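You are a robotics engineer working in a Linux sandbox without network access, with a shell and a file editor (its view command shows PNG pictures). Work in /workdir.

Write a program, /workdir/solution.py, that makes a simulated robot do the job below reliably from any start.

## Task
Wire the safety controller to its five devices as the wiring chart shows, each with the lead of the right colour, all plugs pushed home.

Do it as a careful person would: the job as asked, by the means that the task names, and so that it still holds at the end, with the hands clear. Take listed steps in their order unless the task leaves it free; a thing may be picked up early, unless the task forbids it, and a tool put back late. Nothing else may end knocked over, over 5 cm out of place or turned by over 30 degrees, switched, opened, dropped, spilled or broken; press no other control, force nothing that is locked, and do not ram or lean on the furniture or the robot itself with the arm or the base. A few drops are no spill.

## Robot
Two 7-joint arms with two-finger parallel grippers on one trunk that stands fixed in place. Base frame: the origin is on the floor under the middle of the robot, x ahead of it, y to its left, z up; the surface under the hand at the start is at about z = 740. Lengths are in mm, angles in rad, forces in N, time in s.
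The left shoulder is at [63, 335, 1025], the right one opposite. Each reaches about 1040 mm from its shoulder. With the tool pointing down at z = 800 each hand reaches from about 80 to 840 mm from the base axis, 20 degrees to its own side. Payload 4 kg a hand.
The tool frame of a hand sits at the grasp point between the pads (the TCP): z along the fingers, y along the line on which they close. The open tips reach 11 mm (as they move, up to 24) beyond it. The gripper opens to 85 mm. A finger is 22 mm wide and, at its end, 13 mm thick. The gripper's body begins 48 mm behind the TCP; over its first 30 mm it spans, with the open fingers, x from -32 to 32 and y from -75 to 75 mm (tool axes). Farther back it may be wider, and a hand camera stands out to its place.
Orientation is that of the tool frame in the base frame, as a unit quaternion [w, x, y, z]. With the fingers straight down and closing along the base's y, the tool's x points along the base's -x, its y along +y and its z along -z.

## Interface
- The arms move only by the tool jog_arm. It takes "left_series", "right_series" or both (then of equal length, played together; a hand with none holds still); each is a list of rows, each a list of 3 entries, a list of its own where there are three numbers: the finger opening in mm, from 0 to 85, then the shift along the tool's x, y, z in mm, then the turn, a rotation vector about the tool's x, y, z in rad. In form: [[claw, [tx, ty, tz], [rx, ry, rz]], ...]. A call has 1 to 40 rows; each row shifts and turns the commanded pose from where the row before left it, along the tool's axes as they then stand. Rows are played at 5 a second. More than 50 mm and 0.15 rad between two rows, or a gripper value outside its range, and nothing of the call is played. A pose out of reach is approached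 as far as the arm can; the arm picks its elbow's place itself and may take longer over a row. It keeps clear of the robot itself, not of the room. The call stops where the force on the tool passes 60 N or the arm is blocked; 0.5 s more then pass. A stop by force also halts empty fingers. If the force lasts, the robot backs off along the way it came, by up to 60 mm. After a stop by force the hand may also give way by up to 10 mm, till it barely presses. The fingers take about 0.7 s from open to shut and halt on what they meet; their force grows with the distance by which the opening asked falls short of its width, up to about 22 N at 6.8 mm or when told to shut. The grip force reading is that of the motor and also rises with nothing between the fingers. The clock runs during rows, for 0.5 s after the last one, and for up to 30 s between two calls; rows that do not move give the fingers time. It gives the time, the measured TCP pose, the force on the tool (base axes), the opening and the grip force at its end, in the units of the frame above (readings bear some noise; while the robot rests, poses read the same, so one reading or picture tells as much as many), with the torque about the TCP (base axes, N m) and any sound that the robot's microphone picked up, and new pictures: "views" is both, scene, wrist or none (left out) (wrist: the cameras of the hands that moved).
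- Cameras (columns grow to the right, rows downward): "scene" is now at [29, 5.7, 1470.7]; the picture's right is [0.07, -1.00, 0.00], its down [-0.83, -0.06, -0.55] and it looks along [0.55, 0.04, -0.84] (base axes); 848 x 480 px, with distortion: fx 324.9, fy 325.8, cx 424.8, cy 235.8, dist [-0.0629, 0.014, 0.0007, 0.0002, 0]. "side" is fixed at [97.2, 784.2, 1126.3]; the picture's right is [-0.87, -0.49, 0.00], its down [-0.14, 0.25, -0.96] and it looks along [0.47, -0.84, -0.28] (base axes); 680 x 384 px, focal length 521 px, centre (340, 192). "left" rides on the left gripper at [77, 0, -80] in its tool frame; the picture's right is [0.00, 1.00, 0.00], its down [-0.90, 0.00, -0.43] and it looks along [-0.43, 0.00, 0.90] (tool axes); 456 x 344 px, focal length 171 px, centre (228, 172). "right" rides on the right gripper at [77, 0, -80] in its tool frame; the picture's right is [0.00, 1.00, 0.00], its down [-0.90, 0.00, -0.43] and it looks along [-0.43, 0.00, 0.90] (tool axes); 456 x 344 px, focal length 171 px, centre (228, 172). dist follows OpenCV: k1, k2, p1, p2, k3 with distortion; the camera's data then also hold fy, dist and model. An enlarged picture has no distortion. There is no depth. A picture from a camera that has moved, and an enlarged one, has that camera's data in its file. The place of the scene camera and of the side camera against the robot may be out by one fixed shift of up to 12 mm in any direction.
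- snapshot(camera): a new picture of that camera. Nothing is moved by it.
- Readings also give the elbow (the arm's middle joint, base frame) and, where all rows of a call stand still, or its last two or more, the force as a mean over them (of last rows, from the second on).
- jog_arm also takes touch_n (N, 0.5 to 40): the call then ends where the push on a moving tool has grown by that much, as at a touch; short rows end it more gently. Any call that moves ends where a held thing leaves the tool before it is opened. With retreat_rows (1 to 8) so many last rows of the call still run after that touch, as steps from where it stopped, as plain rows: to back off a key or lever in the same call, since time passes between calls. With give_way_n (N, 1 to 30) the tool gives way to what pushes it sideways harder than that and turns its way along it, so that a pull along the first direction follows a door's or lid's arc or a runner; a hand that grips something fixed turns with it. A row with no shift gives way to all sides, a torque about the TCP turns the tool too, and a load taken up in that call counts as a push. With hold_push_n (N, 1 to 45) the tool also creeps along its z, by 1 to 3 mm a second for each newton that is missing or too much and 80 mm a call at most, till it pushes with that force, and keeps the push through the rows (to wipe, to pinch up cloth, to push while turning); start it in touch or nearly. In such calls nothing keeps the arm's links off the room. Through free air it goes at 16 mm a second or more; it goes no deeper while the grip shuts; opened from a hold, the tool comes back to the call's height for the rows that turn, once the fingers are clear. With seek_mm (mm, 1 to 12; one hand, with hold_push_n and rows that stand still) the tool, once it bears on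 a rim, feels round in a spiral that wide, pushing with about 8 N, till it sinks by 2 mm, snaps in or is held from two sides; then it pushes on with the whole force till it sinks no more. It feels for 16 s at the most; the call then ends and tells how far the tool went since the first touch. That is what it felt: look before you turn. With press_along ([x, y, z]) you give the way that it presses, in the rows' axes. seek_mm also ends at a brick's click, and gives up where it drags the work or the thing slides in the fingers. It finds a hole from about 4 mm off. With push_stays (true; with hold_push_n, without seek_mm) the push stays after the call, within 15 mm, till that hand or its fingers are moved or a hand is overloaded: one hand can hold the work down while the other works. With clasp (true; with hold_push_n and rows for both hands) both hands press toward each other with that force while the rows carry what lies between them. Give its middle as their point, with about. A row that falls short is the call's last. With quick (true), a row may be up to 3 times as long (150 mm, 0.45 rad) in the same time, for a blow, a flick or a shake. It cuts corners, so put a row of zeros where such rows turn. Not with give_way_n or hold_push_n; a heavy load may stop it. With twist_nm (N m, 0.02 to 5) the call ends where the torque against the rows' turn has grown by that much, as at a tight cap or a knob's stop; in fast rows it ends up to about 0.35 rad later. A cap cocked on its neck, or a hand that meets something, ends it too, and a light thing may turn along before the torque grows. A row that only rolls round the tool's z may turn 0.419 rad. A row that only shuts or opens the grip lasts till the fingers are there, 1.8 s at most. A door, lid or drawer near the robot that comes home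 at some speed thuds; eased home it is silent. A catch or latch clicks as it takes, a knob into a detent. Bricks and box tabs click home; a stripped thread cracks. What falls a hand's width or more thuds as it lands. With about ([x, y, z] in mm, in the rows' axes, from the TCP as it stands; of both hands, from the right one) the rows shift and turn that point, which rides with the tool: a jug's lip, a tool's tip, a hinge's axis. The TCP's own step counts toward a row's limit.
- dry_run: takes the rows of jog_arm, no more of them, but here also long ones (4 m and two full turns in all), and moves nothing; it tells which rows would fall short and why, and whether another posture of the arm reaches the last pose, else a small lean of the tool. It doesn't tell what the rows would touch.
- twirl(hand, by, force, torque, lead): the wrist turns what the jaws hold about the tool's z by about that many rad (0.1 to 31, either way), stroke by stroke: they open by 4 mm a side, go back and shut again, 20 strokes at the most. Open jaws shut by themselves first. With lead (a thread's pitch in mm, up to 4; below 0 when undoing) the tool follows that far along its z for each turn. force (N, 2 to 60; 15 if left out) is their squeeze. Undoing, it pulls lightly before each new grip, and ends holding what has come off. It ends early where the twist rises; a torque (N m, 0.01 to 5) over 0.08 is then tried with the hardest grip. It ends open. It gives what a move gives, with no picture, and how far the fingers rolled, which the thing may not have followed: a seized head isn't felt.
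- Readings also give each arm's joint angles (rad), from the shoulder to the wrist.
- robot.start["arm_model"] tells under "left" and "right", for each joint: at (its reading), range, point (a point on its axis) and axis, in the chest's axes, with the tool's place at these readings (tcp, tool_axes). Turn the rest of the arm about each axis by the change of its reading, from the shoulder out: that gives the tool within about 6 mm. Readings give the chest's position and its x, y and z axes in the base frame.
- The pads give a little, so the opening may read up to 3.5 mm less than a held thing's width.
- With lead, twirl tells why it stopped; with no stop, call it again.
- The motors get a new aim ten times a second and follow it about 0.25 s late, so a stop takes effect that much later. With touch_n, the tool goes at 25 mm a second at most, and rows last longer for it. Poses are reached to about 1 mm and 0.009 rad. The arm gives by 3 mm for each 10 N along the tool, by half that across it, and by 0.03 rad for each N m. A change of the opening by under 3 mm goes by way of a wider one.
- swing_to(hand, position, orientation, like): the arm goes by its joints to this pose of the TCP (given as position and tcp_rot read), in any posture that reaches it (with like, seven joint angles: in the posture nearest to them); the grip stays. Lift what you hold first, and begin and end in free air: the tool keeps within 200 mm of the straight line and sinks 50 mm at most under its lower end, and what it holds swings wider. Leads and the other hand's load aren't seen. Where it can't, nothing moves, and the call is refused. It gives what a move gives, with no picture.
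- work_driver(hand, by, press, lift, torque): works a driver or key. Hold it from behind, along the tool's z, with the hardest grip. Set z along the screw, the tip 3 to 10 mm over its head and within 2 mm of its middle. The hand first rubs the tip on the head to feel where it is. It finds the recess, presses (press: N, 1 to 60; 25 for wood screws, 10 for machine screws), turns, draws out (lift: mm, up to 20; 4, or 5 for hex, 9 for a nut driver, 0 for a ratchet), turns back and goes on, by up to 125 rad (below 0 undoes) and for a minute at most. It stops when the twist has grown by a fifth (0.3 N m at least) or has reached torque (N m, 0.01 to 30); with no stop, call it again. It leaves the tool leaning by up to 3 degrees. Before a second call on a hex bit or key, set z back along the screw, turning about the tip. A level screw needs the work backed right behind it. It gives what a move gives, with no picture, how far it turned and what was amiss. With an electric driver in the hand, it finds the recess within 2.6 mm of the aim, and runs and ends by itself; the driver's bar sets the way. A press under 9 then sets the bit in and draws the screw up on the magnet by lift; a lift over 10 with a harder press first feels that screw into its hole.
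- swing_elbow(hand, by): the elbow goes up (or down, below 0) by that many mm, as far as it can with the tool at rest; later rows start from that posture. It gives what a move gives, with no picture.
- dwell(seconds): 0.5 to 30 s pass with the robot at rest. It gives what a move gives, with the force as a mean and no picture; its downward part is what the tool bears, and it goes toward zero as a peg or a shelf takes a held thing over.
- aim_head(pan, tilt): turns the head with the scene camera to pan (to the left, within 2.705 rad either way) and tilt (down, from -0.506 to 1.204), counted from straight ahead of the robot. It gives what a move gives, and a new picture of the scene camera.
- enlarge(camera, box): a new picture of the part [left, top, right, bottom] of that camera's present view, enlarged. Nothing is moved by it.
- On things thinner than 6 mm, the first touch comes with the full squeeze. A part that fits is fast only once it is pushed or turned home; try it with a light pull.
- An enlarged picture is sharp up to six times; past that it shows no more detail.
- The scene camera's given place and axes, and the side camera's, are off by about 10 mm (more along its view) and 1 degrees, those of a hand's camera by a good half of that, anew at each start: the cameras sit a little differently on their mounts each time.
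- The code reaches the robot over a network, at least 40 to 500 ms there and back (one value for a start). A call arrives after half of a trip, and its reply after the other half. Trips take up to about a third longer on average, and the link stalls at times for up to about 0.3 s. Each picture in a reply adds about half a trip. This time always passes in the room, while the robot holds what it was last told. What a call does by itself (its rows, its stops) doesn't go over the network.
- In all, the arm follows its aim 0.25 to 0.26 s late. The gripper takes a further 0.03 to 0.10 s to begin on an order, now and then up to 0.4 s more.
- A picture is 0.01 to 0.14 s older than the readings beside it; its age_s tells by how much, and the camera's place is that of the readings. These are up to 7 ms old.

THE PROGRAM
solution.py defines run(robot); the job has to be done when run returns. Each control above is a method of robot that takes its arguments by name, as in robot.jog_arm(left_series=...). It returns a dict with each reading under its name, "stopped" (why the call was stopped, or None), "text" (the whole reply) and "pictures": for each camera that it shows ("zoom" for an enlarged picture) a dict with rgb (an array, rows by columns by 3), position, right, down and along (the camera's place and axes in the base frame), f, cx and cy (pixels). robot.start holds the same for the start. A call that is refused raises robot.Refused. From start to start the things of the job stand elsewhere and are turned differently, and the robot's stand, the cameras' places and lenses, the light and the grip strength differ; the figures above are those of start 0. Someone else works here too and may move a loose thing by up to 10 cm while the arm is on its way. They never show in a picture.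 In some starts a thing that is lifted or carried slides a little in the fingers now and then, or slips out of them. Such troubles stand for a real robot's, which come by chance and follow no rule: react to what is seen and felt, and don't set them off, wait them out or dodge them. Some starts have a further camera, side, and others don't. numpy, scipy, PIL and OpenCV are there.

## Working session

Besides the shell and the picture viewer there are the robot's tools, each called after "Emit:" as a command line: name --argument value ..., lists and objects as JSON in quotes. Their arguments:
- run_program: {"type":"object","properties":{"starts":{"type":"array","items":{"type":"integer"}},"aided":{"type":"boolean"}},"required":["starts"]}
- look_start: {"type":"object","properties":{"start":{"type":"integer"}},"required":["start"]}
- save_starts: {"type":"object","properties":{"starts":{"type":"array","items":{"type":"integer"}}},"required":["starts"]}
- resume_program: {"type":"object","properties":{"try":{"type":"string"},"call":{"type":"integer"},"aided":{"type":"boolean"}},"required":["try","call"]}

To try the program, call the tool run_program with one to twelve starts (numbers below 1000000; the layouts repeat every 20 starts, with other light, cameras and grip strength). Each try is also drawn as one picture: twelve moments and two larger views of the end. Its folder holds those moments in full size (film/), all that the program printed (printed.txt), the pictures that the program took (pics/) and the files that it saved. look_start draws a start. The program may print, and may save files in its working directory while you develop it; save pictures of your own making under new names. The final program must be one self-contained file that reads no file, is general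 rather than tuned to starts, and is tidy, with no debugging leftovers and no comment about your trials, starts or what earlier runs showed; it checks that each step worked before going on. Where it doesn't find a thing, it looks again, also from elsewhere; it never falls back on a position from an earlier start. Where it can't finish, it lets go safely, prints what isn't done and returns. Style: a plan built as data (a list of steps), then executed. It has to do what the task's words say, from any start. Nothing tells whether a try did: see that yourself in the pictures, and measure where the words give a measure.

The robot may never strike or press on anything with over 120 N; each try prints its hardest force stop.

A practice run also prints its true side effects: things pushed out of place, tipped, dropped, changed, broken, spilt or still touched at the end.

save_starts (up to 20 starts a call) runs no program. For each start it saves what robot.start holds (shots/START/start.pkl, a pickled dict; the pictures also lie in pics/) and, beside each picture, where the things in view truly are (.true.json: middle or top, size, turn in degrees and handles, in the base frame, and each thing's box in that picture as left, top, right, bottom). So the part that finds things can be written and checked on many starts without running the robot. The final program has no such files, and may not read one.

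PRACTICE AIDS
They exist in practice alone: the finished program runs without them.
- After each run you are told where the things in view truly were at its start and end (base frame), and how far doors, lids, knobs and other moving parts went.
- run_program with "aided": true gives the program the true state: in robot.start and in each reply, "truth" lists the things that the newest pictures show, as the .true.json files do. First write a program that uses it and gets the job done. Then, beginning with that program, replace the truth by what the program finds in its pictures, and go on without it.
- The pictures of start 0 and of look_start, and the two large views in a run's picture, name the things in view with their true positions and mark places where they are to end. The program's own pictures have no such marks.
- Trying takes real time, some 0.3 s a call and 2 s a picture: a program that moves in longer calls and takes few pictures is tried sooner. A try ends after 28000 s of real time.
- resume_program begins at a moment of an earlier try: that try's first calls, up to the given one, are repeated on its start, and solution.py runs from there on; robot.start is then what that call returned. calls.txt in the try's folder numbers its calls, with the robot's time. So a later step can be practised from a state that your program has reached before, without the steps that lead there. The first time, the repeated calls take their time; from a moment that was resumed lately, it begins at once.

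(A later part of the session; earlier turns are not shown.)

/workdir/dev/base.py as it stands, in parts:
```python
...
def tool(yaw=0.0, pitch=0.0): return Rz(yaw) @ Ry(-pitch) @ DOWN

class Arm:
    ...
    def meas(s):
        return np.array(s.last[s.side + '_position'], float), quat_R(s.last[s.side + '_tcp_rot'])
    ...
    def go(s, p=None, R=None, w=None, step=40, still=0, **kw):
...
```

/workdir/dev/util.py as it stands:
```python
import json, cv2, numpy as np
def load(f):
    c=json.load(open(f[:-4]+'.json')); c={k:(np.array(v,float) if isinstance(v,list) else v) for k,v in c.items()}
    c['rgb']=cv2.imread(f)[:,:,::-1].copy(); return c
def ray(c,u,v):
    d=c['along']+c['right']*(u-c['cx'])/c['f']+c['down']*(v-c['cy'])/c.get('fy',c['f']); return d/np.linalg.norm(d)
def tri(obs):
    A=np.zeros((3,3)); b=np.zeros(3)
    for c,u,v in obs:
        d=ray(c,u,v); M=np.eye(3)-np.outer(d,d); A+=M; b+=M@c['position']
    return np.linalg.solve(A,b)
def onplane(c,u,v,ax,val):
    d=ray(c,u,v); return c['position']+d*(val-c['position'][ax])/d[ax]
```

View /workdir/v/a.png

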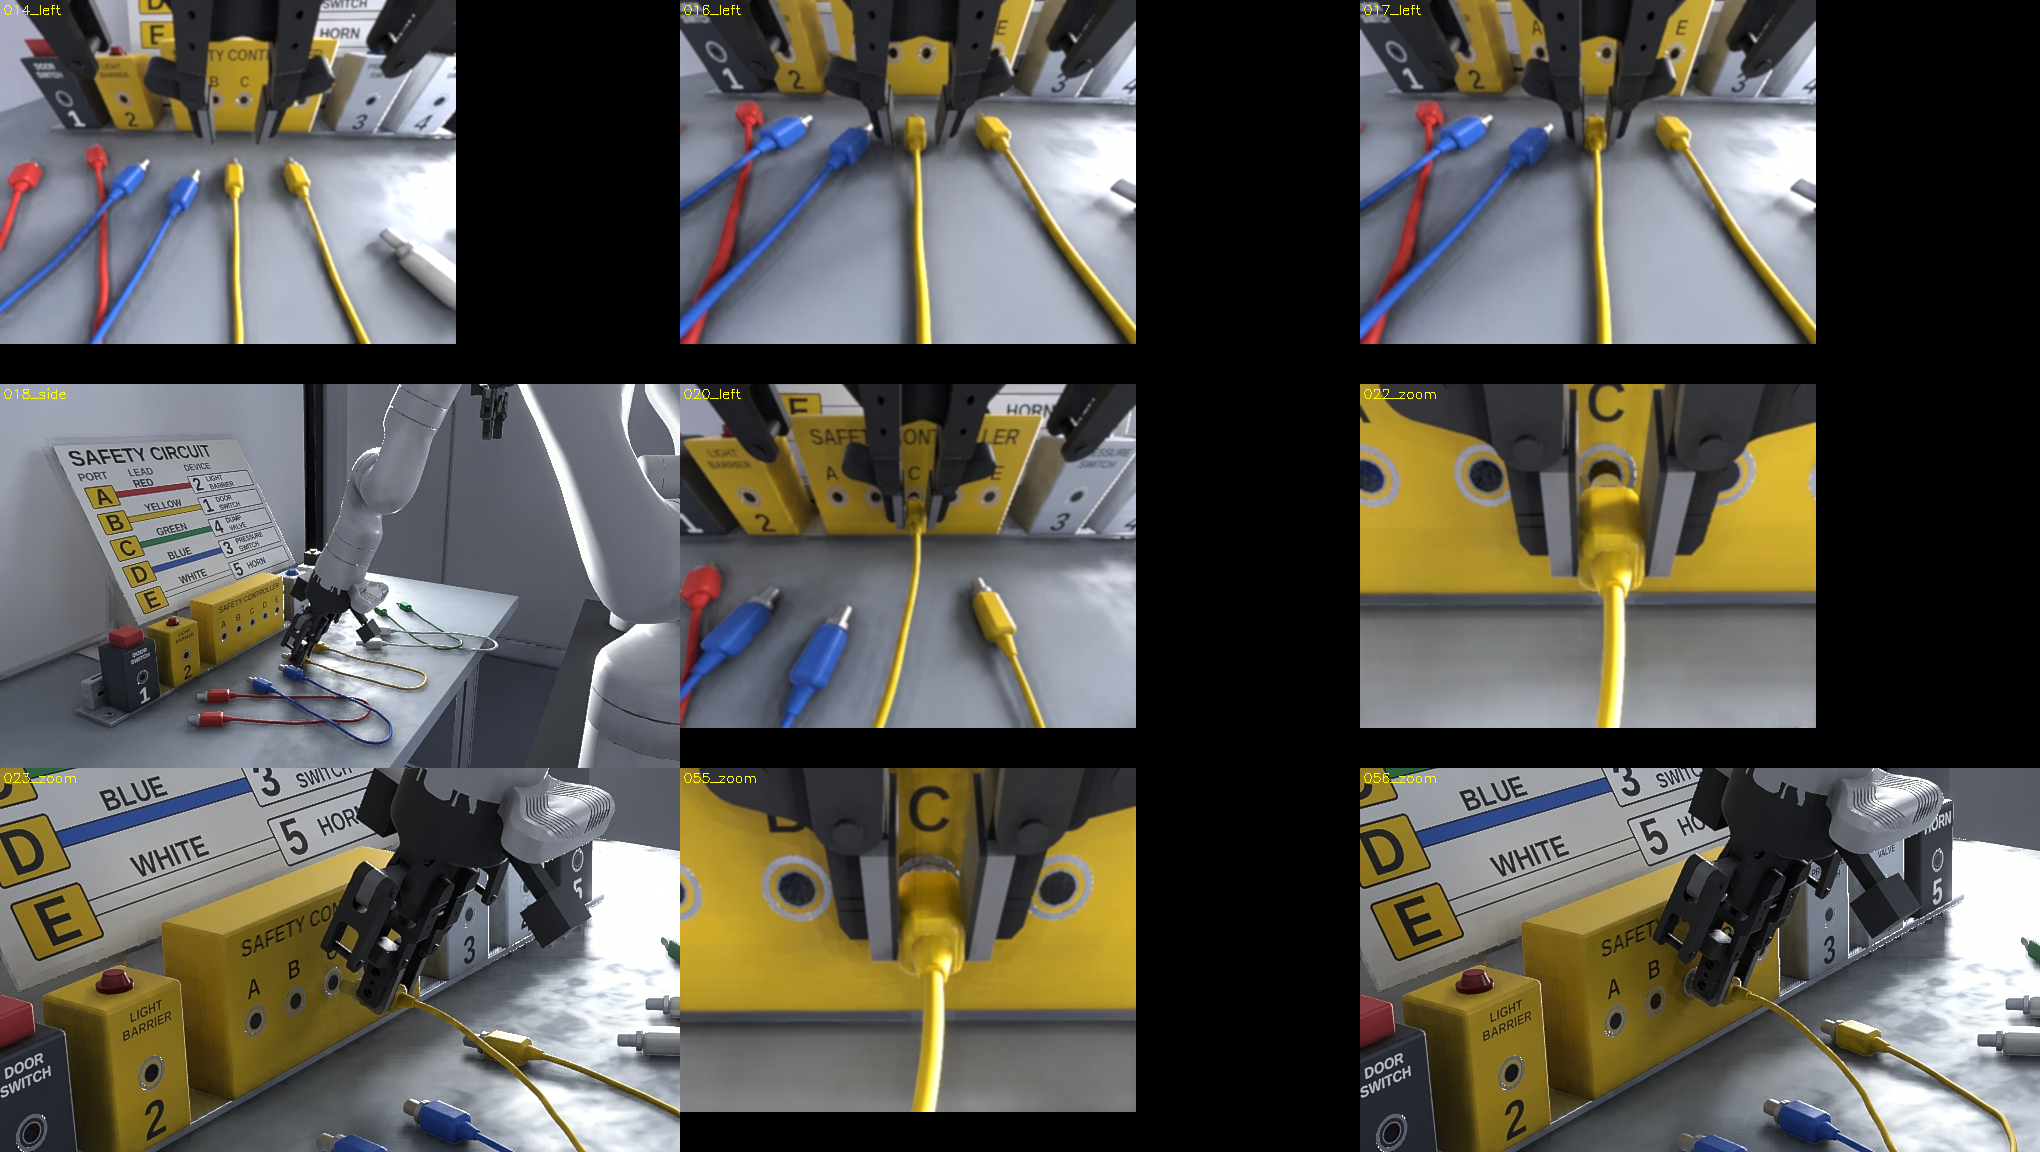

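```bash
cd /workdir; cat > dev/find0.py <<'EOF'
import sys; sys.path.insert(0,'dev')
from util import *
import pickle
for s in range(20):
    d=pickle.load(open(f'shots/{s}/start.pkl','rb'))
    c=d['pictures']['scene']
    hsv=cv2.cvtColor(c['rgb'],cv2.COLOR_RGB2HSV)
    m=((hsv[...,0]>15)&(hsv[...,0]<36)&(hsv[...,1]>120)&(hsv[...,2]>40)).astype(np.uint8)
    m=cv2.morphologyEx(m,cv2.MORPH_CLOSE,np.ones((3,3)))
    m=cv2.morphologyEx(m,cv2.MORPH_OPEN,np.ones((7,7)))
    n,l,st,ce=cv2.connectedComponentsWithStats(m)
    o=np.argsort(-st[1:,4])+1
    print(s,st[o[:3],4],onplane(c,*ce[o[0]],2,815).round(), np.median(hsv[l==o[0]],0), d['left_joint angles'], d['right_joint angles'])
EOF
python3 dev/find0.py; python3 -c "import torch" ; python3 -c "import mujoco"; python3 -c "import sklearn"; python3 -c "import matplotlib"; which gcc g++
```

```text
0 [2566  650  243] [670. 131. 815.] [ 25. 201. 122.] [0.574, 0.405, 1.143, 1.459, -0.368, 1.508, -2.583] [0.717, 0.243, -0.002, 1.288, 0.0, 1.611, 2.424]
1 [2916  783  212] [596.  42. 815.] [ 23. 199. 128.] [0.19, 0.302, -0.417, 1.25, 0.12, 1.614, 2.559] [-0.417, 0.326, -1.058, 1.559, 0.284, 1.422, 2.482]
2 [4399 1103  456] [709. -17. 815.] [ 23. 191. 137.] [0.127, 0.302, -0.49, 1.283, 0.141, 1.59, 2.545] [-0.445, 0.571, -1.131, 1.468, 0.517, 1.426, 2.445]
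3 [2470  534  177] [719.  78. 815.] [ 25. 199. 106.] [-0.154, 0.202, -0.644, 1.393, 0.12, 1.585, 2.662] [-0.316, 0.311, -0.976, 1.429, 0.257, 1.534, 2.496]
4 [3100  795  312] [720.  67. 815.] [ 24. 196. 137.] [-0.166, 0.201, -0.651, 1.421, 0.122, 1.559, 2.663] [-0.059, 0.279, -0.663, 1.36, 0.171, 1.56, 2.553]
5 [3837  958  403] [600. -54. 815.] [ 23. 202. 129.] [0.206, 0.412, -0.511, 1.412, 0.201, 1.37, 2.419] [-0.768, 0.56, -1.408, 1.541, 0.553, 1.51, 2.492]
6 [3369  757  156] [701. -72. 815.] [ 23. 199. 118.] [0.394, 0.403, -0.284, 1.297, 0.112, 1.456, 2.471] [0.496, 0.576, 1.143, 1.388, -0.522, 1.497, -2.525]
7 [4683 1135  263] [636.  32. 815.] [ 24. 190. 110.] [-0.003, 0.318, -0.627, 1.478, 0.187, 1.405, 2.512] [-0.223, 0.325, -0.867, 1.518, 0.25, 1.414, 2.484]
8 [4034  904  359] [673. -47. 815.] [ 24. 186. 137.] [0.188, 0.368, -0.517, 1.264, 0.178, 1.553, 2.463] [2.128, -0.597, 1.426, 1.534, 0.593, 1.681, 2.485]
9 [4204 1099  348] [620.  -2. 815.] [ 23. 196. 167.] [0.099, 0.288, -0.494, 1.346, 0.134, 1.541, 2.562] [-0.012, 0.305, -0.665, 1.262, 0.187, 1.635, 2.524]
10 [2679  647  276] [616. 120. 815.] [ 23. 191. 131.] [-0.878, 0.618, -1.641, 1.464, 0.621, 1.696, 2.452] [0.686, 0.237, -0.035, 1.312, 0.007, 1.592, 2.423]
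11 [3946 1049  448] [651. -28. 815.] [ 24. 200. 146.] [-0.141, 0.291, -0.766, 1.395, 0.201, 1.534, 2.529] [-0.592, 0.356, -1.285, 1.525, 0.342, 1.513, 2.447]
12 [2961  560  209] [708.  93. 815.] [ 24. 195.  95.] [-0.492, 0.415, -1.299, 1.452, 0.398, 1.571, 2.36] [-0.012, 0.312, -0.677, 1.264, 0.194, 1.63, 2.512]
13 [2391  524  201] [712.  24. 815.] [ 23. 209.  90.] [0.073, 0.278, -0.51, 1.356, 0.134, 1.541, 2.571] [-0.276, 0.274, -0.873, 1.459, 0.209, 1.504, 2.552]
14 [3965  970  338] [602. 122. 815.] [ 25. 191.  91.] [0.463, 0.442, 1.004, 1.365, -0.368, 1.531, -2.63] [0.281, 0.37, -0.393, 1.302, 0.14, 1.497, 2.482]
15 [4493 1044  393] [651.  80. 815.] [ 24. 192. 112.] [2.318, -0.728, 1.484, 1.609, 0.724, 1.599, 2.302] [-0.045, 0.326, -0.705, 1.412, 0.209, 1.48, 2.491]
16 [3093  738  282] [675.  52. 815.] [ 23. 192. 109.] [-0.159, 0.246, -0.684, 1.548, 0.157, 1.403, 2.606] [-0.201, 0.319, -0.846, 1.482, 0.239, 1.449, 2.491]
17 [3583 1100  451] [554.  90. 815.] [ 23. 197. 124.] [-0.784, 0.548, -1.445, 1.475, 0.543, 1.588, 2.51] [-0.19, 0.513, -0.81, 1.368, 0.368, 1.414, 2.529]
18 [3374  786  361] [572.  66. 815.] [ 23. 206. 119.] [-0.777, 0.419, -1.288, 1.4, 0.403, 1.614, 2.674] [-0.12, 0.325, -0.77, 1.47, 0.225, 1.438, 2.489]
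19 [3629  870  298] [606.  47. 815.] [ 23. 208. 100.] [0.11, 0.314, -0.513, 1.388, 0.154, 1.478, 2.527] [-0.391, 0.22, -0.915, 1.419, 0.173, 1.587, 2.632]Traceback (most recent call last):
  File "<string>", line 1, in <module>
    import torch
ModuleNotFoundError: No module named 'torch'
Traceback (most recent call last):
  File "<string>", line 1, in <module>
    import sklearn
ModuleNotFoundError: No module named 'sklearn'
Traceback (most recent call last):
  File "<string>", line 1, in <module>
    import matplotlib
ModuleNotFoundError: No module named 'matplotlib'
which: no gcc in (/usr/local/sbin:/usr/local/bin:/usr/sbin:/usr/bin:/sbin:/bin)
which: no g++ in (/usr/local/sbin:/usr/local/bin:/usr/sbin:/usr/bin:/sbin:/bin)
```

```bash
cd /workdir; cat dev/base.py > solution.py; cat >> solution.py <<'EOF'
def ray(c,u,v):
    d=c['along']+c['right']*(u-c['cx'])/c['f']+c['down']*(v-c['cy'])/c.get('fy',c['f']); return d/np.linalg.norm(d)
def proj(c,P):
    d=np.asarray(P,float)-c['position']; z=d@c['along']
    x,y=d@c['right']/z, d@c['down']/z
    if 'dist' in c:
        k1,k2,p1,p2,k3=c['dist']; r=x*x+y*y; g=1+k1*r+k2*r*r
        x,y=x*g,y*g
    return np.stack([c['cx']+c['f']*x, c['cy']+c.get('fy',c['f'])*y],-1)
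def zoom(robot,name,c,pts):
    uv=proj(c,pts); h,w=c['rgb'].shape[:2]
    lo=np.maximum(uv.min(0),0); hi=np.minimum(uv.max(0),[w,h])
    return robot.enlarge(camera=name,box=[int(lo[0]),int(lo[1]),int(hi[0]),int(hi[1])])['pictures']['zoom']
def J(r,s): print('   ',s,r[s+'_joint angles'],r[s+'_elbow'],r['clock'],[l for l in r['text'].split('\n') if 'allow' in l])
def run(robot):
    data={}
    arms={s:Arm(robot,s) for s in ('left','right')}
    for s,sg in (('left',1),('right',-1)):
        A=arms[s]; J(robot.start,s)
        for like in ([-0.9,0.6,-1.5,1.7,0.6,1.45,2.5],):
            try:
                R=tool(-sg*0.5)
                q=Rot.from_matrix(R).as_quat()
                r=robot.swing_to(hand=s,position=[330,sg*430,1120],orientation=[float(q[3]),*map(float,q[:3])],like=like)
                A.last=r; A.p,A.R=np.array([330,sg*430,1120.]),R; J(r,s); print(r['stopped'], r['text'][:200] if r['stopped'] else '', A.meas()[0])
            except robot.Refused as e:
                print('refused',e)
    c=robot.aim_head(pan=0.0,tilt=0.9)['pictures']['scene']; data['full']=c
    hsv=cv2.cvtColor(c['rgb'],cv2.COLOR_RGB2HSV)
    m=((hsv[...,0]>15)&(hsv[...,0]<36)&(hsv[...,1]>120)&(hsv[...,2]>40)).astype(np.uint8)
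    m=cv2.morphologyEx(cv2.morphologyEx(m,cv2.MORPH_CLOSE,np.ones((3,3))),cv2.MORPH_OPEN,np.ones((7,7)))
    n,l,st,ce=cv2.connectedComponentsWithStats(m); k=np.argmax(st[1:,4])+1
    d=ray(c,*ce[k]); C=c['position']+d*(815-c['position'][2])/d[2]; C=np.array([C[0]-22,C[1],790]); print('C',C)
    data['C']=C
    box=lambda xs,ys,zs:[C+[x,y,z] for x in xs for y in ys for z in zs]
    data['rail']=zoom(robot,'scene',c,box([0,50],[-370,290],[-50,90]))
    data['chart']=zoom(robot,'scene',c,[C+[x,y,z] for y in (-270,190) for x,z in ((70,20),(250,310))])
    data['leadsL']=zoom(robot,'scene',c,box([-330,0],[-80,370],[-50]))
    data['leadsR']=zoom(robot,'scene',c,box([-330,0],[-450,0],[-50]))
    for s,sg in (('left',1),('right',-1)):
        A=arms[s]; y0=60 if sg>0 else -130
        data[s]=[]
        for (dx,dy,dz,yaw,pit) in [(-120,y0,110,0,0.5),(-70,y0+60*sg,50,-0.55*sg,0.3),(-70,y0-60*sg,50,0.45*sg,0.3),(-70,y0,20,0,0.7),(-60,y0,40,0,0.1)]:
            r=A.go(C+[dx,dy,dz],tool(yaw,pit),still=1,views='wrist'); J(r,s)
            data[s].append(r['pictures'][s])
        r=A.go(C+[-120,y0*1.6,20],tool(0,0.26),w=34,views='wrist'); J(r,s); data[s].append(r['pictures'][s])
        data[s].append(robot.enlarge(camera=s,box=[114,40,342,212])['pictures']['zoom'])
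        A.go(C+[-200,y0*1.6,150],w=85)
        r=A.go([330,sg*430,1120],tool(-sg*0.5)); J(r,s)
    pickle.dump(data,open('data.pkl','wb'))
EOF
```

```text
(no output)
```

Emit:
run_program --starts '[0,6,8,15]'

```text
start 0: the program ran to its end; ended at 61 s after 25 calls; force stops 0; side effects: none; picture: runs/005_start0/film.png
truly, at the start (base frame, mm): red lead middle [451.0, 256.0, 743.0]; red plug middle [540.0, 349.0, 748.0], turned -57.0 degrees; red plug middle [574.0, 299.0, 748.0], turned -55.0 degrees; yellow lead middle [420.0, 104.0, 743.0]; yellow plug middle [544.0, 140.0, 748.0], turned -87.0 degrees; yellow plug middle [547.0, 80.0, 748.0], turned -87.0 degrees; green lead middle [405.0, -91.0, 744.0]; green plug middle [525.0, -140.0, 748.0], turned -125.0 degrees; green plug middle [491.0, -189.0, 748.0], turned -124.0 degrees; blue lead middle [408.0, 240.0, 745.0]; blue plug middle [539.0, 241.0, 748.0], turned -98.0 degrees; blue plug middle [523.0, 184.0, 748.0], turned -101.0 degrees; white lead middle [357.0, -65.0, 745.0]; white plug middle [465.0, 21.0, 748.0], turned -64.0 degrees; white plug middle [477.0, -43.0, 748.0], turned -65.0 degrees
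truly, at the end (base frame, mm): red lead middle [451.0, 256.0, 743.0]; red plug middle [540.0, 349.0, 748.0], turned -57.0 degrees; red plug middle [574.0, 299.0, 748.0], turned -55.0 degrees; yellow lead middle [420.0, 104.0, 743.0]; yellow plug middle [544.0, 140.0, 748.0], turned -87.0 degrees; yellow plug middle [547.0, 80.0, 748.0], turned -87.0 degrees; green lead middle [405.0, -91.0, 744.0]; green plug middle [525.0, -140.0, 748.0], turned -125.0 degrees; green plug middle [491.0, -189.0, 748.0], turned -124.0 degrees; blue lead middle [408.0, 240.0, 745.0]; blue plug middle [539.0, 241.0, 748.0], turned -98.0 degrees; blue plug middle [523.0, 184.0, 748.0], turned -101.0 degrees; white lead middle [357.0, -65.0, 745.0]; white plug middle [465.0, 21.0, 748.0], turned -64.0 degrees; white plug middle [477.0, -43.0, 748.0], turned -65.0 degrees
-0.0068  0.0062] F [-0.6, 0.0, 0.5] w 85.0 None t 40.3
left go [ 330.  430. 1120.] got [ 329.1  430.  1118.4] rot err [ 0.0029 -0.0049  0.0011] F [0.4, -0.1, -0.1] w 85.0 None t 42.5
    left [-1.415, 0.754, -2.114, 1.665, 0.654, 1.854, 3.012] [90.8, 616.1, 1336.0] 42.5 ["left joints allow a turn about the tool's z of: [0.175, -6.283]"]
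right go [5.311e+02 5.000e-01 9.000e+02] got [5.309e+02 8.000e-01 9.013e+02] rot err [-0.0024  0.0028 -0.0014] F [-0.2, 0.9, 0.3] w 85.4 None t 46.1
    right [0.26, 0.749, -0.876, 1.703, 1.257, 0.993, 1.447] [334.8, -265.5, 1334.8] 46.1 ["right joints allow a turn about the tool's z of: [6.283, -1.571]"]
right go [581.1 -59.5 840. ] got [579.9 -59.4 840.2] rot err [-0.0005 -0.0005  0.0013] F [0.4, -0.6, 0.5] w 85.4 None t 48.0
    right [-0.117, 0.99, -1.091, 1.614, 1.178, 0.922, 2.358] [405.6, -376.3, 1259.6] 48.0 ["right joints allow a turn about the tool's z of: [6.283, -0.698]"]
right go [581.1  60.5 840. ] got [580.3  61.4 840.1] rot err [-0.0008  0.0014 -0.0031] F [0.7, 0.3, 0.5] w 85.4 None t 50.9
    right [0.447, 1.061, -0.801, 1.103, 1.035, 1.278, 1.407] [390.7, -176.1, 1235.1] 50.9 ["right joints allow a turn about the tool's z of: [5.411, -1.745]"]
right go [5.811e+02 5.000e-01 8.100e+02] got [580.7   1.2 810.8] rot err [-0.0007 -0.0004 -0.0019] F [-0.1, 0.1, 0.3] w 85.4 None t 52.8
    right [0.443, 0.892, -0.557, 1.794, 1.733, 0.85, 0.958] [357.8, -198.2, 1288.1] 52.8 ["right joints allow a turn about the tool's z of: [4.538, -2.094]"]
right go [5.911e+02 5.000e-01 8.300e+02] got [590.8   1.4 829.3] rot err [-0.0003 -0.     -0.006 ] F [-0.3, -0.1, 0.4] w 85.4 None t 54.9
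    right [0.199, 1.07, -0.909, 1.176, 0.909, 1.206, 2.042] [421.1, -265.9, 1232.1] 54.9 ["right joints allow a turn about the tool's z of: [6.109, -1.047]"]
right go [531.1 -77.5 810. ] got [530.2 -76.6 810.1] rot err [ 0.0017 -0.0029 -0.0022] F [-0.4, 0.3, -1.1] w 34.4 None t 56.2
    right [0.082, 0.857, -0.808, 1.751, 1.122, 0.833, 1.677] [374.3, -312.6, 1303.8] 56.2 ["right joints allow a turn about the tool's z of: [6.283, -1.396]"]
right go [451.1 -77.5 940. ] got [450.3 -77.6 938.8] rot err [ 0.004  -0.0006 -0.0005] F [0.8, 0.3, -0.4] w 84.6 None t 57.9
right go [ 330. -430. 1120.] got [ 330.1 -429.8 1119.7] rot err [-0.0009 -0.0044  0.0008] F [-0.4, 0.6, 0.0] w 84.6 None t 60.7
    right [-1.415, 0.75, -2.112, 1.662, 0.654, 1.852, 3.012] [92.0, -613.6, 1336.5] 60.7 ["right joints allow a turn about the tool's z of: [6.283, -0.175]"]

start 6: the program ran to its end; ended at 59 s after 25 calls; force stops 0; side effects: none; picture: runs/005_start6/film.png
truly, at the start (base frame, mm): red lead middle [489.0, 92.0, 744.0]; red plug middle [586.0, 174.0, 748.0], turned -70.0 degrees; red plug middle [617.0, 121.0, 748.0], turned -60.0 degrees; yellow lead middle [518.0, -95.0, 743.0]; yellow plug middle [643.0, -60.0, 748.0], turned -88.0 degrees; yellow plug middle [645.0, -120.0, 748.0], turned -88.0 degrees; green lead middle [361.0, -305.0, 740.0]; green plug middle [486.0, -291.0, 748.0], turned -98.0 degrees; green plug middle [484.0, -351.0, 748.0], turned -97.0 degrees; blue lead middle [459.0, 51.0, 743.0]; blue plug middle [589.0, 50.0, 748.0], turned -102.0 degrees; blue plug middle [575.0, -8.0, 748.0], turned -104.0 degrees; white lead middle [397.0, -225.0, 743.0]; white plug middle [519.0, -174.0, 748.0], turned -80.0 degrees; white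 plug middle [523.0, -234.0, 748.0], turned -84.0 degrees
truly, at the end (base frame, mm): red lead middle [489.0, 92.0, 744.0]; red plug middle [586.0, 174.0, 748.0], turned -70.0 degrees; red plug middle [617.0, 121.0, 748.0], turned -60.0 degrees; yellow lead middle [518.0, -95.0, 743.0]; yellow plug middle [643.0, -60.0, 748.0], turned -88.0 degrees; yellow plug middle [645.0, -120.0, 748.0], turned -88.0 degrees; green lead middle [361.0, -305.0, 740.0]; green plug middle [486.0, -291.0, 748.0], turned -98.0 degrees; green plug middle [484.0, -351.0, 748.0], turned -97.0 degrees; blue lead middle [459.0, 51.0, 743.0]; blue plug middle [589.0, 50.0, 748.0], turned -102.0 degrees; blue plug middle [575.0, -8.0, 748.0], turned -104.0 degrees; white lead middle [397.0, -225.0, 743.0]; white plug middle [519.0, -174.0, 748.0], turned -80.0 degrees; white plug middle [523.0, -234.0, 748.0], turned -84.0 degrees
    0.0014 0.    ] F [0.3, -0.2, 0.4] w 85.2 None t 38.5
left go [ 330.  430. 1120.] got [ 329.7  431.8 1121.5] rot err [ 0.0068 -0.0059 -0.0008] F [0.3, 0.3, -0.6] w 85.2 None t 41.5
    left [-1.407, 0.766, -2.122, 1.653, 0.661, 1.871, 3.004] [93.1, 614.6, 1334.0] 41.5 ["left joints allow a turn about the tool's z of: [0.175, -6.283]"]
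right go [ 561.6 -202.9  900. ] got [ 558.  -205.4  897.7] rot err [-0.001   0.0008 -0.0039] F [0.2, 0.0, -0.1] w 85.3 None t 44.4
    right [-0.323, 0.621, -0.96, 2.005, 1.351, 0.705, 1.642] [285.7, -412.9, 1370.6] 44.4 ["right joints allow a turn about the tool's z of: [6.283, -1.396]"]
right go [ 611.6 -262.9  840. ] got [ 608.1 -265.2  840.1] rot err [-0.0061  0.0021 -0.0023] F [-0.1, 0.1, 0.2] w 85.3 None t 46.3
    right [-0.646, 1.145, -1.367, 1.7, 1.292, 1.058, 2.684] [359.7, -567.9, 1201.5] 46.3 ["right joints allow a turn about the tool's z of: [6.283, -0.349]"]
right go [ 611.6 -142.9  840. ] got [ 612.3 -142.7  840.8] rot err [ 0.0035  0.0024 -0.0037] F [-0.7, -0.3, 0.0] w 85.3 None t 48.9
    right [-0.093, 1.026, -1.08, 1.506, 1.265, 1.223, 1.431] [414.1, -373.3, 1249.1] 48.9 ["right joints allow a turn about the tool's z of: [6.109, -1.571]"]
right go [ 611.6 -202.9  810. ] got [ 611.  -202.3  809. ] rot err [-0.0007  0.0021 -0.0019] F [-0.1, 0.8, -0.3] w 85.3 None t 50.7
    right [-0.244, 0.956, -0.892, 2.086, 2.135, 0.915, 1.031] [389.9, -419.3, 1268.8] 50.7 ["right joints allow a turn about the tool's z of: [4.887, -3.316]"]
right go [ 621.6 -202.9  830. ] got [ 621.7 -203.2  830.3] rot err [-0.004  -0.002   0.0002] F [0.6, 0.0, 0.4] w 85.3 None t 52.9
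    right [-0.276, 1.047, -1.063, 1.417, 1.018, 1.159, 2.224] [404.8, -437.5, 1241.5] 52.9 ["right joints allow a turn about the tool's z of: [6.283, -0.873]"]
right go [ 561.6 -280.9  810. ] got [ 561.5 -280.9  809. ] rot err [ 0.006  -0.0009 -0.0008] F [-0.3, -1.0, -0.6] w 34.6 None t 54.9
    right [-0.504, 0.906, -1.014, 1.888, 1.274, 0.824, 1.962] [340.7, -494.0, 1290.2] 54.9 ["right joints allow a turn about the tool's z of: [6.283, -1.047]"]
right go [ 481.6 -280.9  940. ] got [ 483.1 -281.8  939.9] rot err [-0.0015  0.0034  0.0042] F [-0.4, 0.9, 1.0] w 85.3 None t 57.1
right go [ 330. -430. 1120.] got [ 329.9 -429.3 1119.9] rot err [-0.0038 -0.0092 -0.003 ] F [0.4, -1.1, 0.2] w 85.3 None t 59.0
    right [-1.45, 0.717, -2.087, 1.662, 0.63, 1.82, 3.063] [76.3, -600.8, 1344.7] 59.0 ["right joints allow a turn about the tool's z of: [6.283, -0.175]"]

start 8: the program ran to its end; ended at 49 s after 25 calls; force stops 0; side effects: none; picture: runs/005_start8/film.png
truly, at the start (base frame, mm): red lead middle [450.0, 191.0, 743.0]; red plug middle [580.0, 186.0, 748.0], turned -105.0 degrees; red plug middle [564.0, 128.0, 748.0], turned -105.0 degrees; yellow lead middle [508.0, -152.0, 743.0]; yellow plug middle [626.0, -98.0, 748.0], turned -79.0 degrees; yellow plug middle [637.0, -157.0, 748.0], turned -79.0 degrees; green lead middle [526.0, -366.0, 743.0]; green plug middle [652.0, -336.0, 748.0], turned -90.0 degrees; green plug middle [652.0, -396.0, 748.0], turned -90.0 degrees; blue lead middle [447.0, -17.0, 743.0]; blue plug middle [569.0, 28.0, 748.0], turned -83.0 degrees; blue plug middle [576.0, -31.0, 748.0], turned -83.0 degrees; white lead middle [477.0, -256.0, 743.0]; white plug middle [598.0, -209.0, 748.0], turned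 -83.0 degrees; white plug middle [605.0, -269.0, 748.0], turned -83.0 degrees
truly, at the end (base frame, mm): red lead middle [450.0, 191.0, 743.0]; red plug middle [580.0, 186.0, 748.0], turned -105.0 degrees; red plug middle [564.0, 128.0, 748.0], turned -105.0 degrees; yellow lead middle [508.0, -152.0, 743.0]; yellow plug middle [626.0, -98.0, 748.0], turned -79.0 degrees; yellow plug middle [637.0, -157.0, 748.0], turned -79.0 degrees; green lead middle [526.0, -366.0, 743.0]; green plug middle [652.0, -336.0, 748.0], turned -90.0 degrees; green plug middle [652.0, -396.0, 748.0], turned -90.0 degrees; blue lead middle [447.0, -17.0, 743.0]; blue plug middle [569.0, 28.0, 748.0], turned -83.0 degrees; blue plug middle [576.0, -31.0, 748.0], turned -83.0 degrees; white lead middle [477.0, -256.0, 743.0]; white plug middle [598.0, -209.0, 748.0], turned -83.0 degrees; white plug middle [605.0, -269.0, 748.0], turned -83.0 degrees
  -0.0029  0.    ] F [0.7, 0.0, -0.1] w 85.1 None t 30.3
left go [ 330.  430. 1120.] got [ 326.2  430.6 1117.1] rot err [ 0.0048 -0.0054  0.0011] F [-0.5, 0.1, -0.5] w 85.1 None t 33.1
    left [-1.417, 0.768, -2.129, 1.674, 0.66, 1.861, 2.997] [89.0, 617.3, 1331.4] 33.1 ["left joints allow a turn about the tool's z of: [0.175, -6.283]"]
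right go [ 531.5 -175.6  900. ] got [ 533.6 -174.2  900.3] rot err [ 0.0024  0.0047 -0.0068] F [0.1, -0.5, 0.2] w 85.2 None t 35.9
    right [-0.204, 0.574, -0.915, 2.032, 1.312, 0.71, 1.571] [275.6, -380.9, 1380.4] 35.9 ["right joints allow a turn about the tool's z of: [6.283, -1.571]"]
right go [ 581.5 -235.6  840. ] got [ 581.1 -235.5  839.1] rot err [ 0.0002  0.0018 -0.0033] F [-0.4, 0.9, -0.6] w 85.2 None t 37.8
    right [-0.6, 1.082, -1.325, 1.791, 1.293, 0.995, 2.564] [358.5, -545.3, 1229.1] 37.8 ["right joints allow a turn about the tool's z of: [6.283, -0.524]"]
right go [ 581.5 -115.6  840. ] got [ 580.2 -114.1  839.2] rot err [-0.0017  0.0039  0.001 ] F [-0.6, -0.3, 1.4] w 85.2 None t 40.4
    right [-0.028, 0.984, -1.045, 1.571, 1.236, 1.19, 1.332] [407.8, -346.9, 1261.2] 40.4 ["right joints allow a turn about the tool's z of: [6.109, -1.745]"]
right go [ 581.5 -175.6  810. ] got [ 580.9 -175.6  809.9] rot err [-0.0012  0.0059  0.0026] F [1.4, 0.1, -0.2] w 85.2 None t 42.2
    right [-0.127, 0.908, -0.84, 2.142, 2.115, 0.932, 0.901] [385.2, -378.8, 1286.1] 42.2 ["right joints allow a turn about the tool's z of: [4.712, -3.491]"]
right go [ 591.5 -175.6  830. ] got [ 590.8 -174.9  830.5] rot err [-0.0043 -0.004  -0.0058] F [0.3, -0.3, 0.2] w 85.2 None t 44.4
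    right [-0.246, 1.021, -1.079, 1.508, 1.033, 1.136, 2.114] [402.0, -425.3, 1250.0] 44.4 ["right joints allow a turn about the tool's z of: [6.283, -1.047]"]
right go [ 531.5 -253.6  810. ] got [ 528.6 -255.   811.5] rot err [ 0.0003 -0.0029  0.002 ] F [-0.3, 0.5, 0.1] w 34.5 None t 45.6
    right [-0.464, 0.864, -1.023, 1.984, 1.306, 0.803, 1.82] [338.1, -479.2, 1303.7] 45.6 ["right joints allow a turn about the tool's z of: [6.283, -1.222]"]
right go [ 451.5 -253.6  940. ] got [ 454.  -251.8  940.4] rot err [ 0.0005 -0.0006  0.004 ] F [0.0, 0.8, -0.8] w 84.8 None t 47.1
right go [ 330. -430. 1120.] got [ 331.2 -429.6 1120.1] rot err [-0.0024 -0.0068 -0.0011] F [0.4, 0.4, -1.9] w 84.8 None t 49.1
    right [-1.408, 0.756, -2.112, 1.658, 0.658, 1.857, 3.011] [91.4, -613.6, 1335.9] 49.1 ["right joints allow a turn about the tool's z of: [6.283, -0.175]"]

start 15: the program ran to its end; ended at 53 s after 25 calls; force stops 0; side effects: none; picture: runs/005_start15/film.png
truly, at the start (base frame, mm): red lead middle [438.0, 325.0, 743.0]; red plug middle [562.0, 365.0, 748.0], turned -85.0 degrees; red plug middle [567.0, 305.0, 748.0], turned -85.0 degrees; yellow lead middle [401.0, 68.0, 744.0]; yellow plug middle [535.0, 72.0, 748.0], turned -97.0 degrees; yellow plug middle [515.0, 18.0, 748.0], turned -99.0 degrees; green lead middle [323.0, -153.0, 742.0]; green plug middle [453.0, -149.0, 748.0], turned -102.0 degrees; green plug middle [440.0, -208.0, 748.0], turned -102.0 degrees; blue lead middle [408.0, 84.0, 744.0]; blue plug middle [490.0, 185.0, 748.0], turned -56.0 degrees; blue plug middle [526.0, 137.0, 748.0], turned -52.0 degrees; white lead middle [362.0, -25.0, 743.0]; white plug middle [492.0, -23.0, 748.0], turned -103.0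 degrees; white plug middle [479.0, -81.0, 748.0], turned -103.0 degrees
truly, at the end (base frame, mm): red lead middle [438.0, 325.0, 743.0]; red plug middle [562.0, 365.0, 748.0], turned -85.0 degrees; red plug middle [567.0, 305.0, 748.0], turned -85.0 degrees; yellow lead middle [401.0, 68.0, 744.0]; yellow plug middle [535.0, 72.0, 748.0], turned -97.0 degrees; yellow plug middle [515.0, 18.0, 748.0], turned -99.0 degrees; green lead middle [323.0, -153.0, 742.0]; green plug middle [453.0, -149.0, 748.0], turned -102.0 degrees; green plug middle [440.0, -208.0, 748.0], turned -102.0 degrees; blue lead middle [408.0, 84.0, 744.0]; blue plug middle [490.0, 185.0, 748.0], turned -56.0 degrees; blue plug middle [526.0, 137.0, 748.0], turned -52.0 degrees; white lead middle [362.0, -25.0, 743.0]; white plug middle [492.0, -23.0, 748.0], turned -103.0 degrees; white plug middle [479.0, -81.0, 748.0], turned -103.0 degrees
173.9 940.4] rot err [-0.0017 -0.0048  0.0022] F [-0.9, 0.2, 0.3] w 85.1 None t 32.5
left go [ 330.  430. 1120.] got [ 330.4  431.6 1118.4] rot err [ 0.0029 -0.0049 -0.0028] F [-0.2, 0.6, -0.9] w 85.1 None t 34.9
    left [-1.422, 0.749, -2.105, 1.662, 0.654, 1.847, 3.021] [87.5, 612.6, 1336.7] 34.9 ["left joints allow a turn about the tool's z of: [0.175, -6.283]"]
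right go [510.5 -49.9 900. ] got [510.3 -48.2 897.5] rot err [ 0.0053  0.0008 -0.0034] F [0.0, -0.9, 0.4] w 84.9 None t 38.2
    right [0.176, 0.665, -0.869, 1.869, 1.274, 0.908, 1.393] [313.8, -292.0, 1357.5] 38.2 ["right joints allow a turn about the tool's z of: [6.283, -1.745]"]
right go [ 560.5 -109.9  840. ] got [ 560.6 -112.2  840.6] rot err [-0.0019 -0.0012  0.0054] F [0.4, -0.5, -0.6] w 84.9 None t 40.2
    right [-0.286, 1.009, -1.211, 1.758, 1.274, 0.949, 2.313] [392.6, -436.5, 1254.0] 40.2 ["right joints allow a turn about the tool's z of: [6.283, -0.698]"]
right go [560.5  10.1 840. ] got [559.6  10.  840. ] rot err [-0.0017  0.0039  0.001 ] F [-0.4, 0.4, -0.5] w 84.9 None t 42.9
    right [0.298, 1.014, -0.918, 1.34, 1.126, 1.244, 1.293] [401.7, -233.7, 1252.3] 42.9 ["right joints allow a turn about the tool's z of: [5.76, -1.745]"]
right go [560.5 -49.9 810. ] got [560.6 -50.4 809.6] rot err [ 0.0019  0.0021 -0.0007] F [0.3, -0.1, 0.7] w 84.9 None t 44.9
    right [0.295, 0.883, -0.681, 1.965, 1.873, 0.927, 0.853] [372.3, -244.7, 1297.2] 44.9 ["right joints allow a turn about the tool's z of: [4.538, -2.269]"]
right go [570.5 -49.9 830. ] got [570.6 -49.4 830.6] rot err [ 0.0001 -0.002   0.002 ] F [0.2, 0.1, 0.5] w 84.9 None t 47.2
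    right [0.059, 1.021, -0.979, 1.377, 0.965, 1.154, 1.976] [412.5, -316.4, 1250.7] 47.2 ["right joints allow a turn about the tool's z of: [6.283, -1.222]"]
right go [ 510.5 -127.9  810. ] got [ 512.2 -129.2  811.3] rot err [ 0.0005 -0.0029  0.004 ] F [0.5, 0.6, 0.6] w 34.2 None t 48.6
    right [-0.07, 0.826, -0.883, 1.895, 1.208, 0.805, 1.63] [364.0, -359.9, 1314.6] 48.6 ["right joints allow a turn about the tool's z of: [6.283, -1.396]"]
right go [ 430.5 -127.9  940. ] got [ 431.9 -128.2  938.9] rot err [-0.0017 -0.0029  0.0022] F [-0.3, -0.3, 0.5] w 85.2 None t 50.5
right go [ 330. -430. 1120.] got [ 330.5 -430.2 1120.4] rot err [-0.0029 -0.0049  0.0008] F [0.6, 0.2, 0.0] w 85.2 None t 53.2
    right [-1.391, 0.773, -2.128, 1.658, 0.67, 1.876, 2.983] [97.9, -617.1, 1330.6] 53.2 ["right joints allow a turn about the tool's z of: [6.283, -0.175]"]
```

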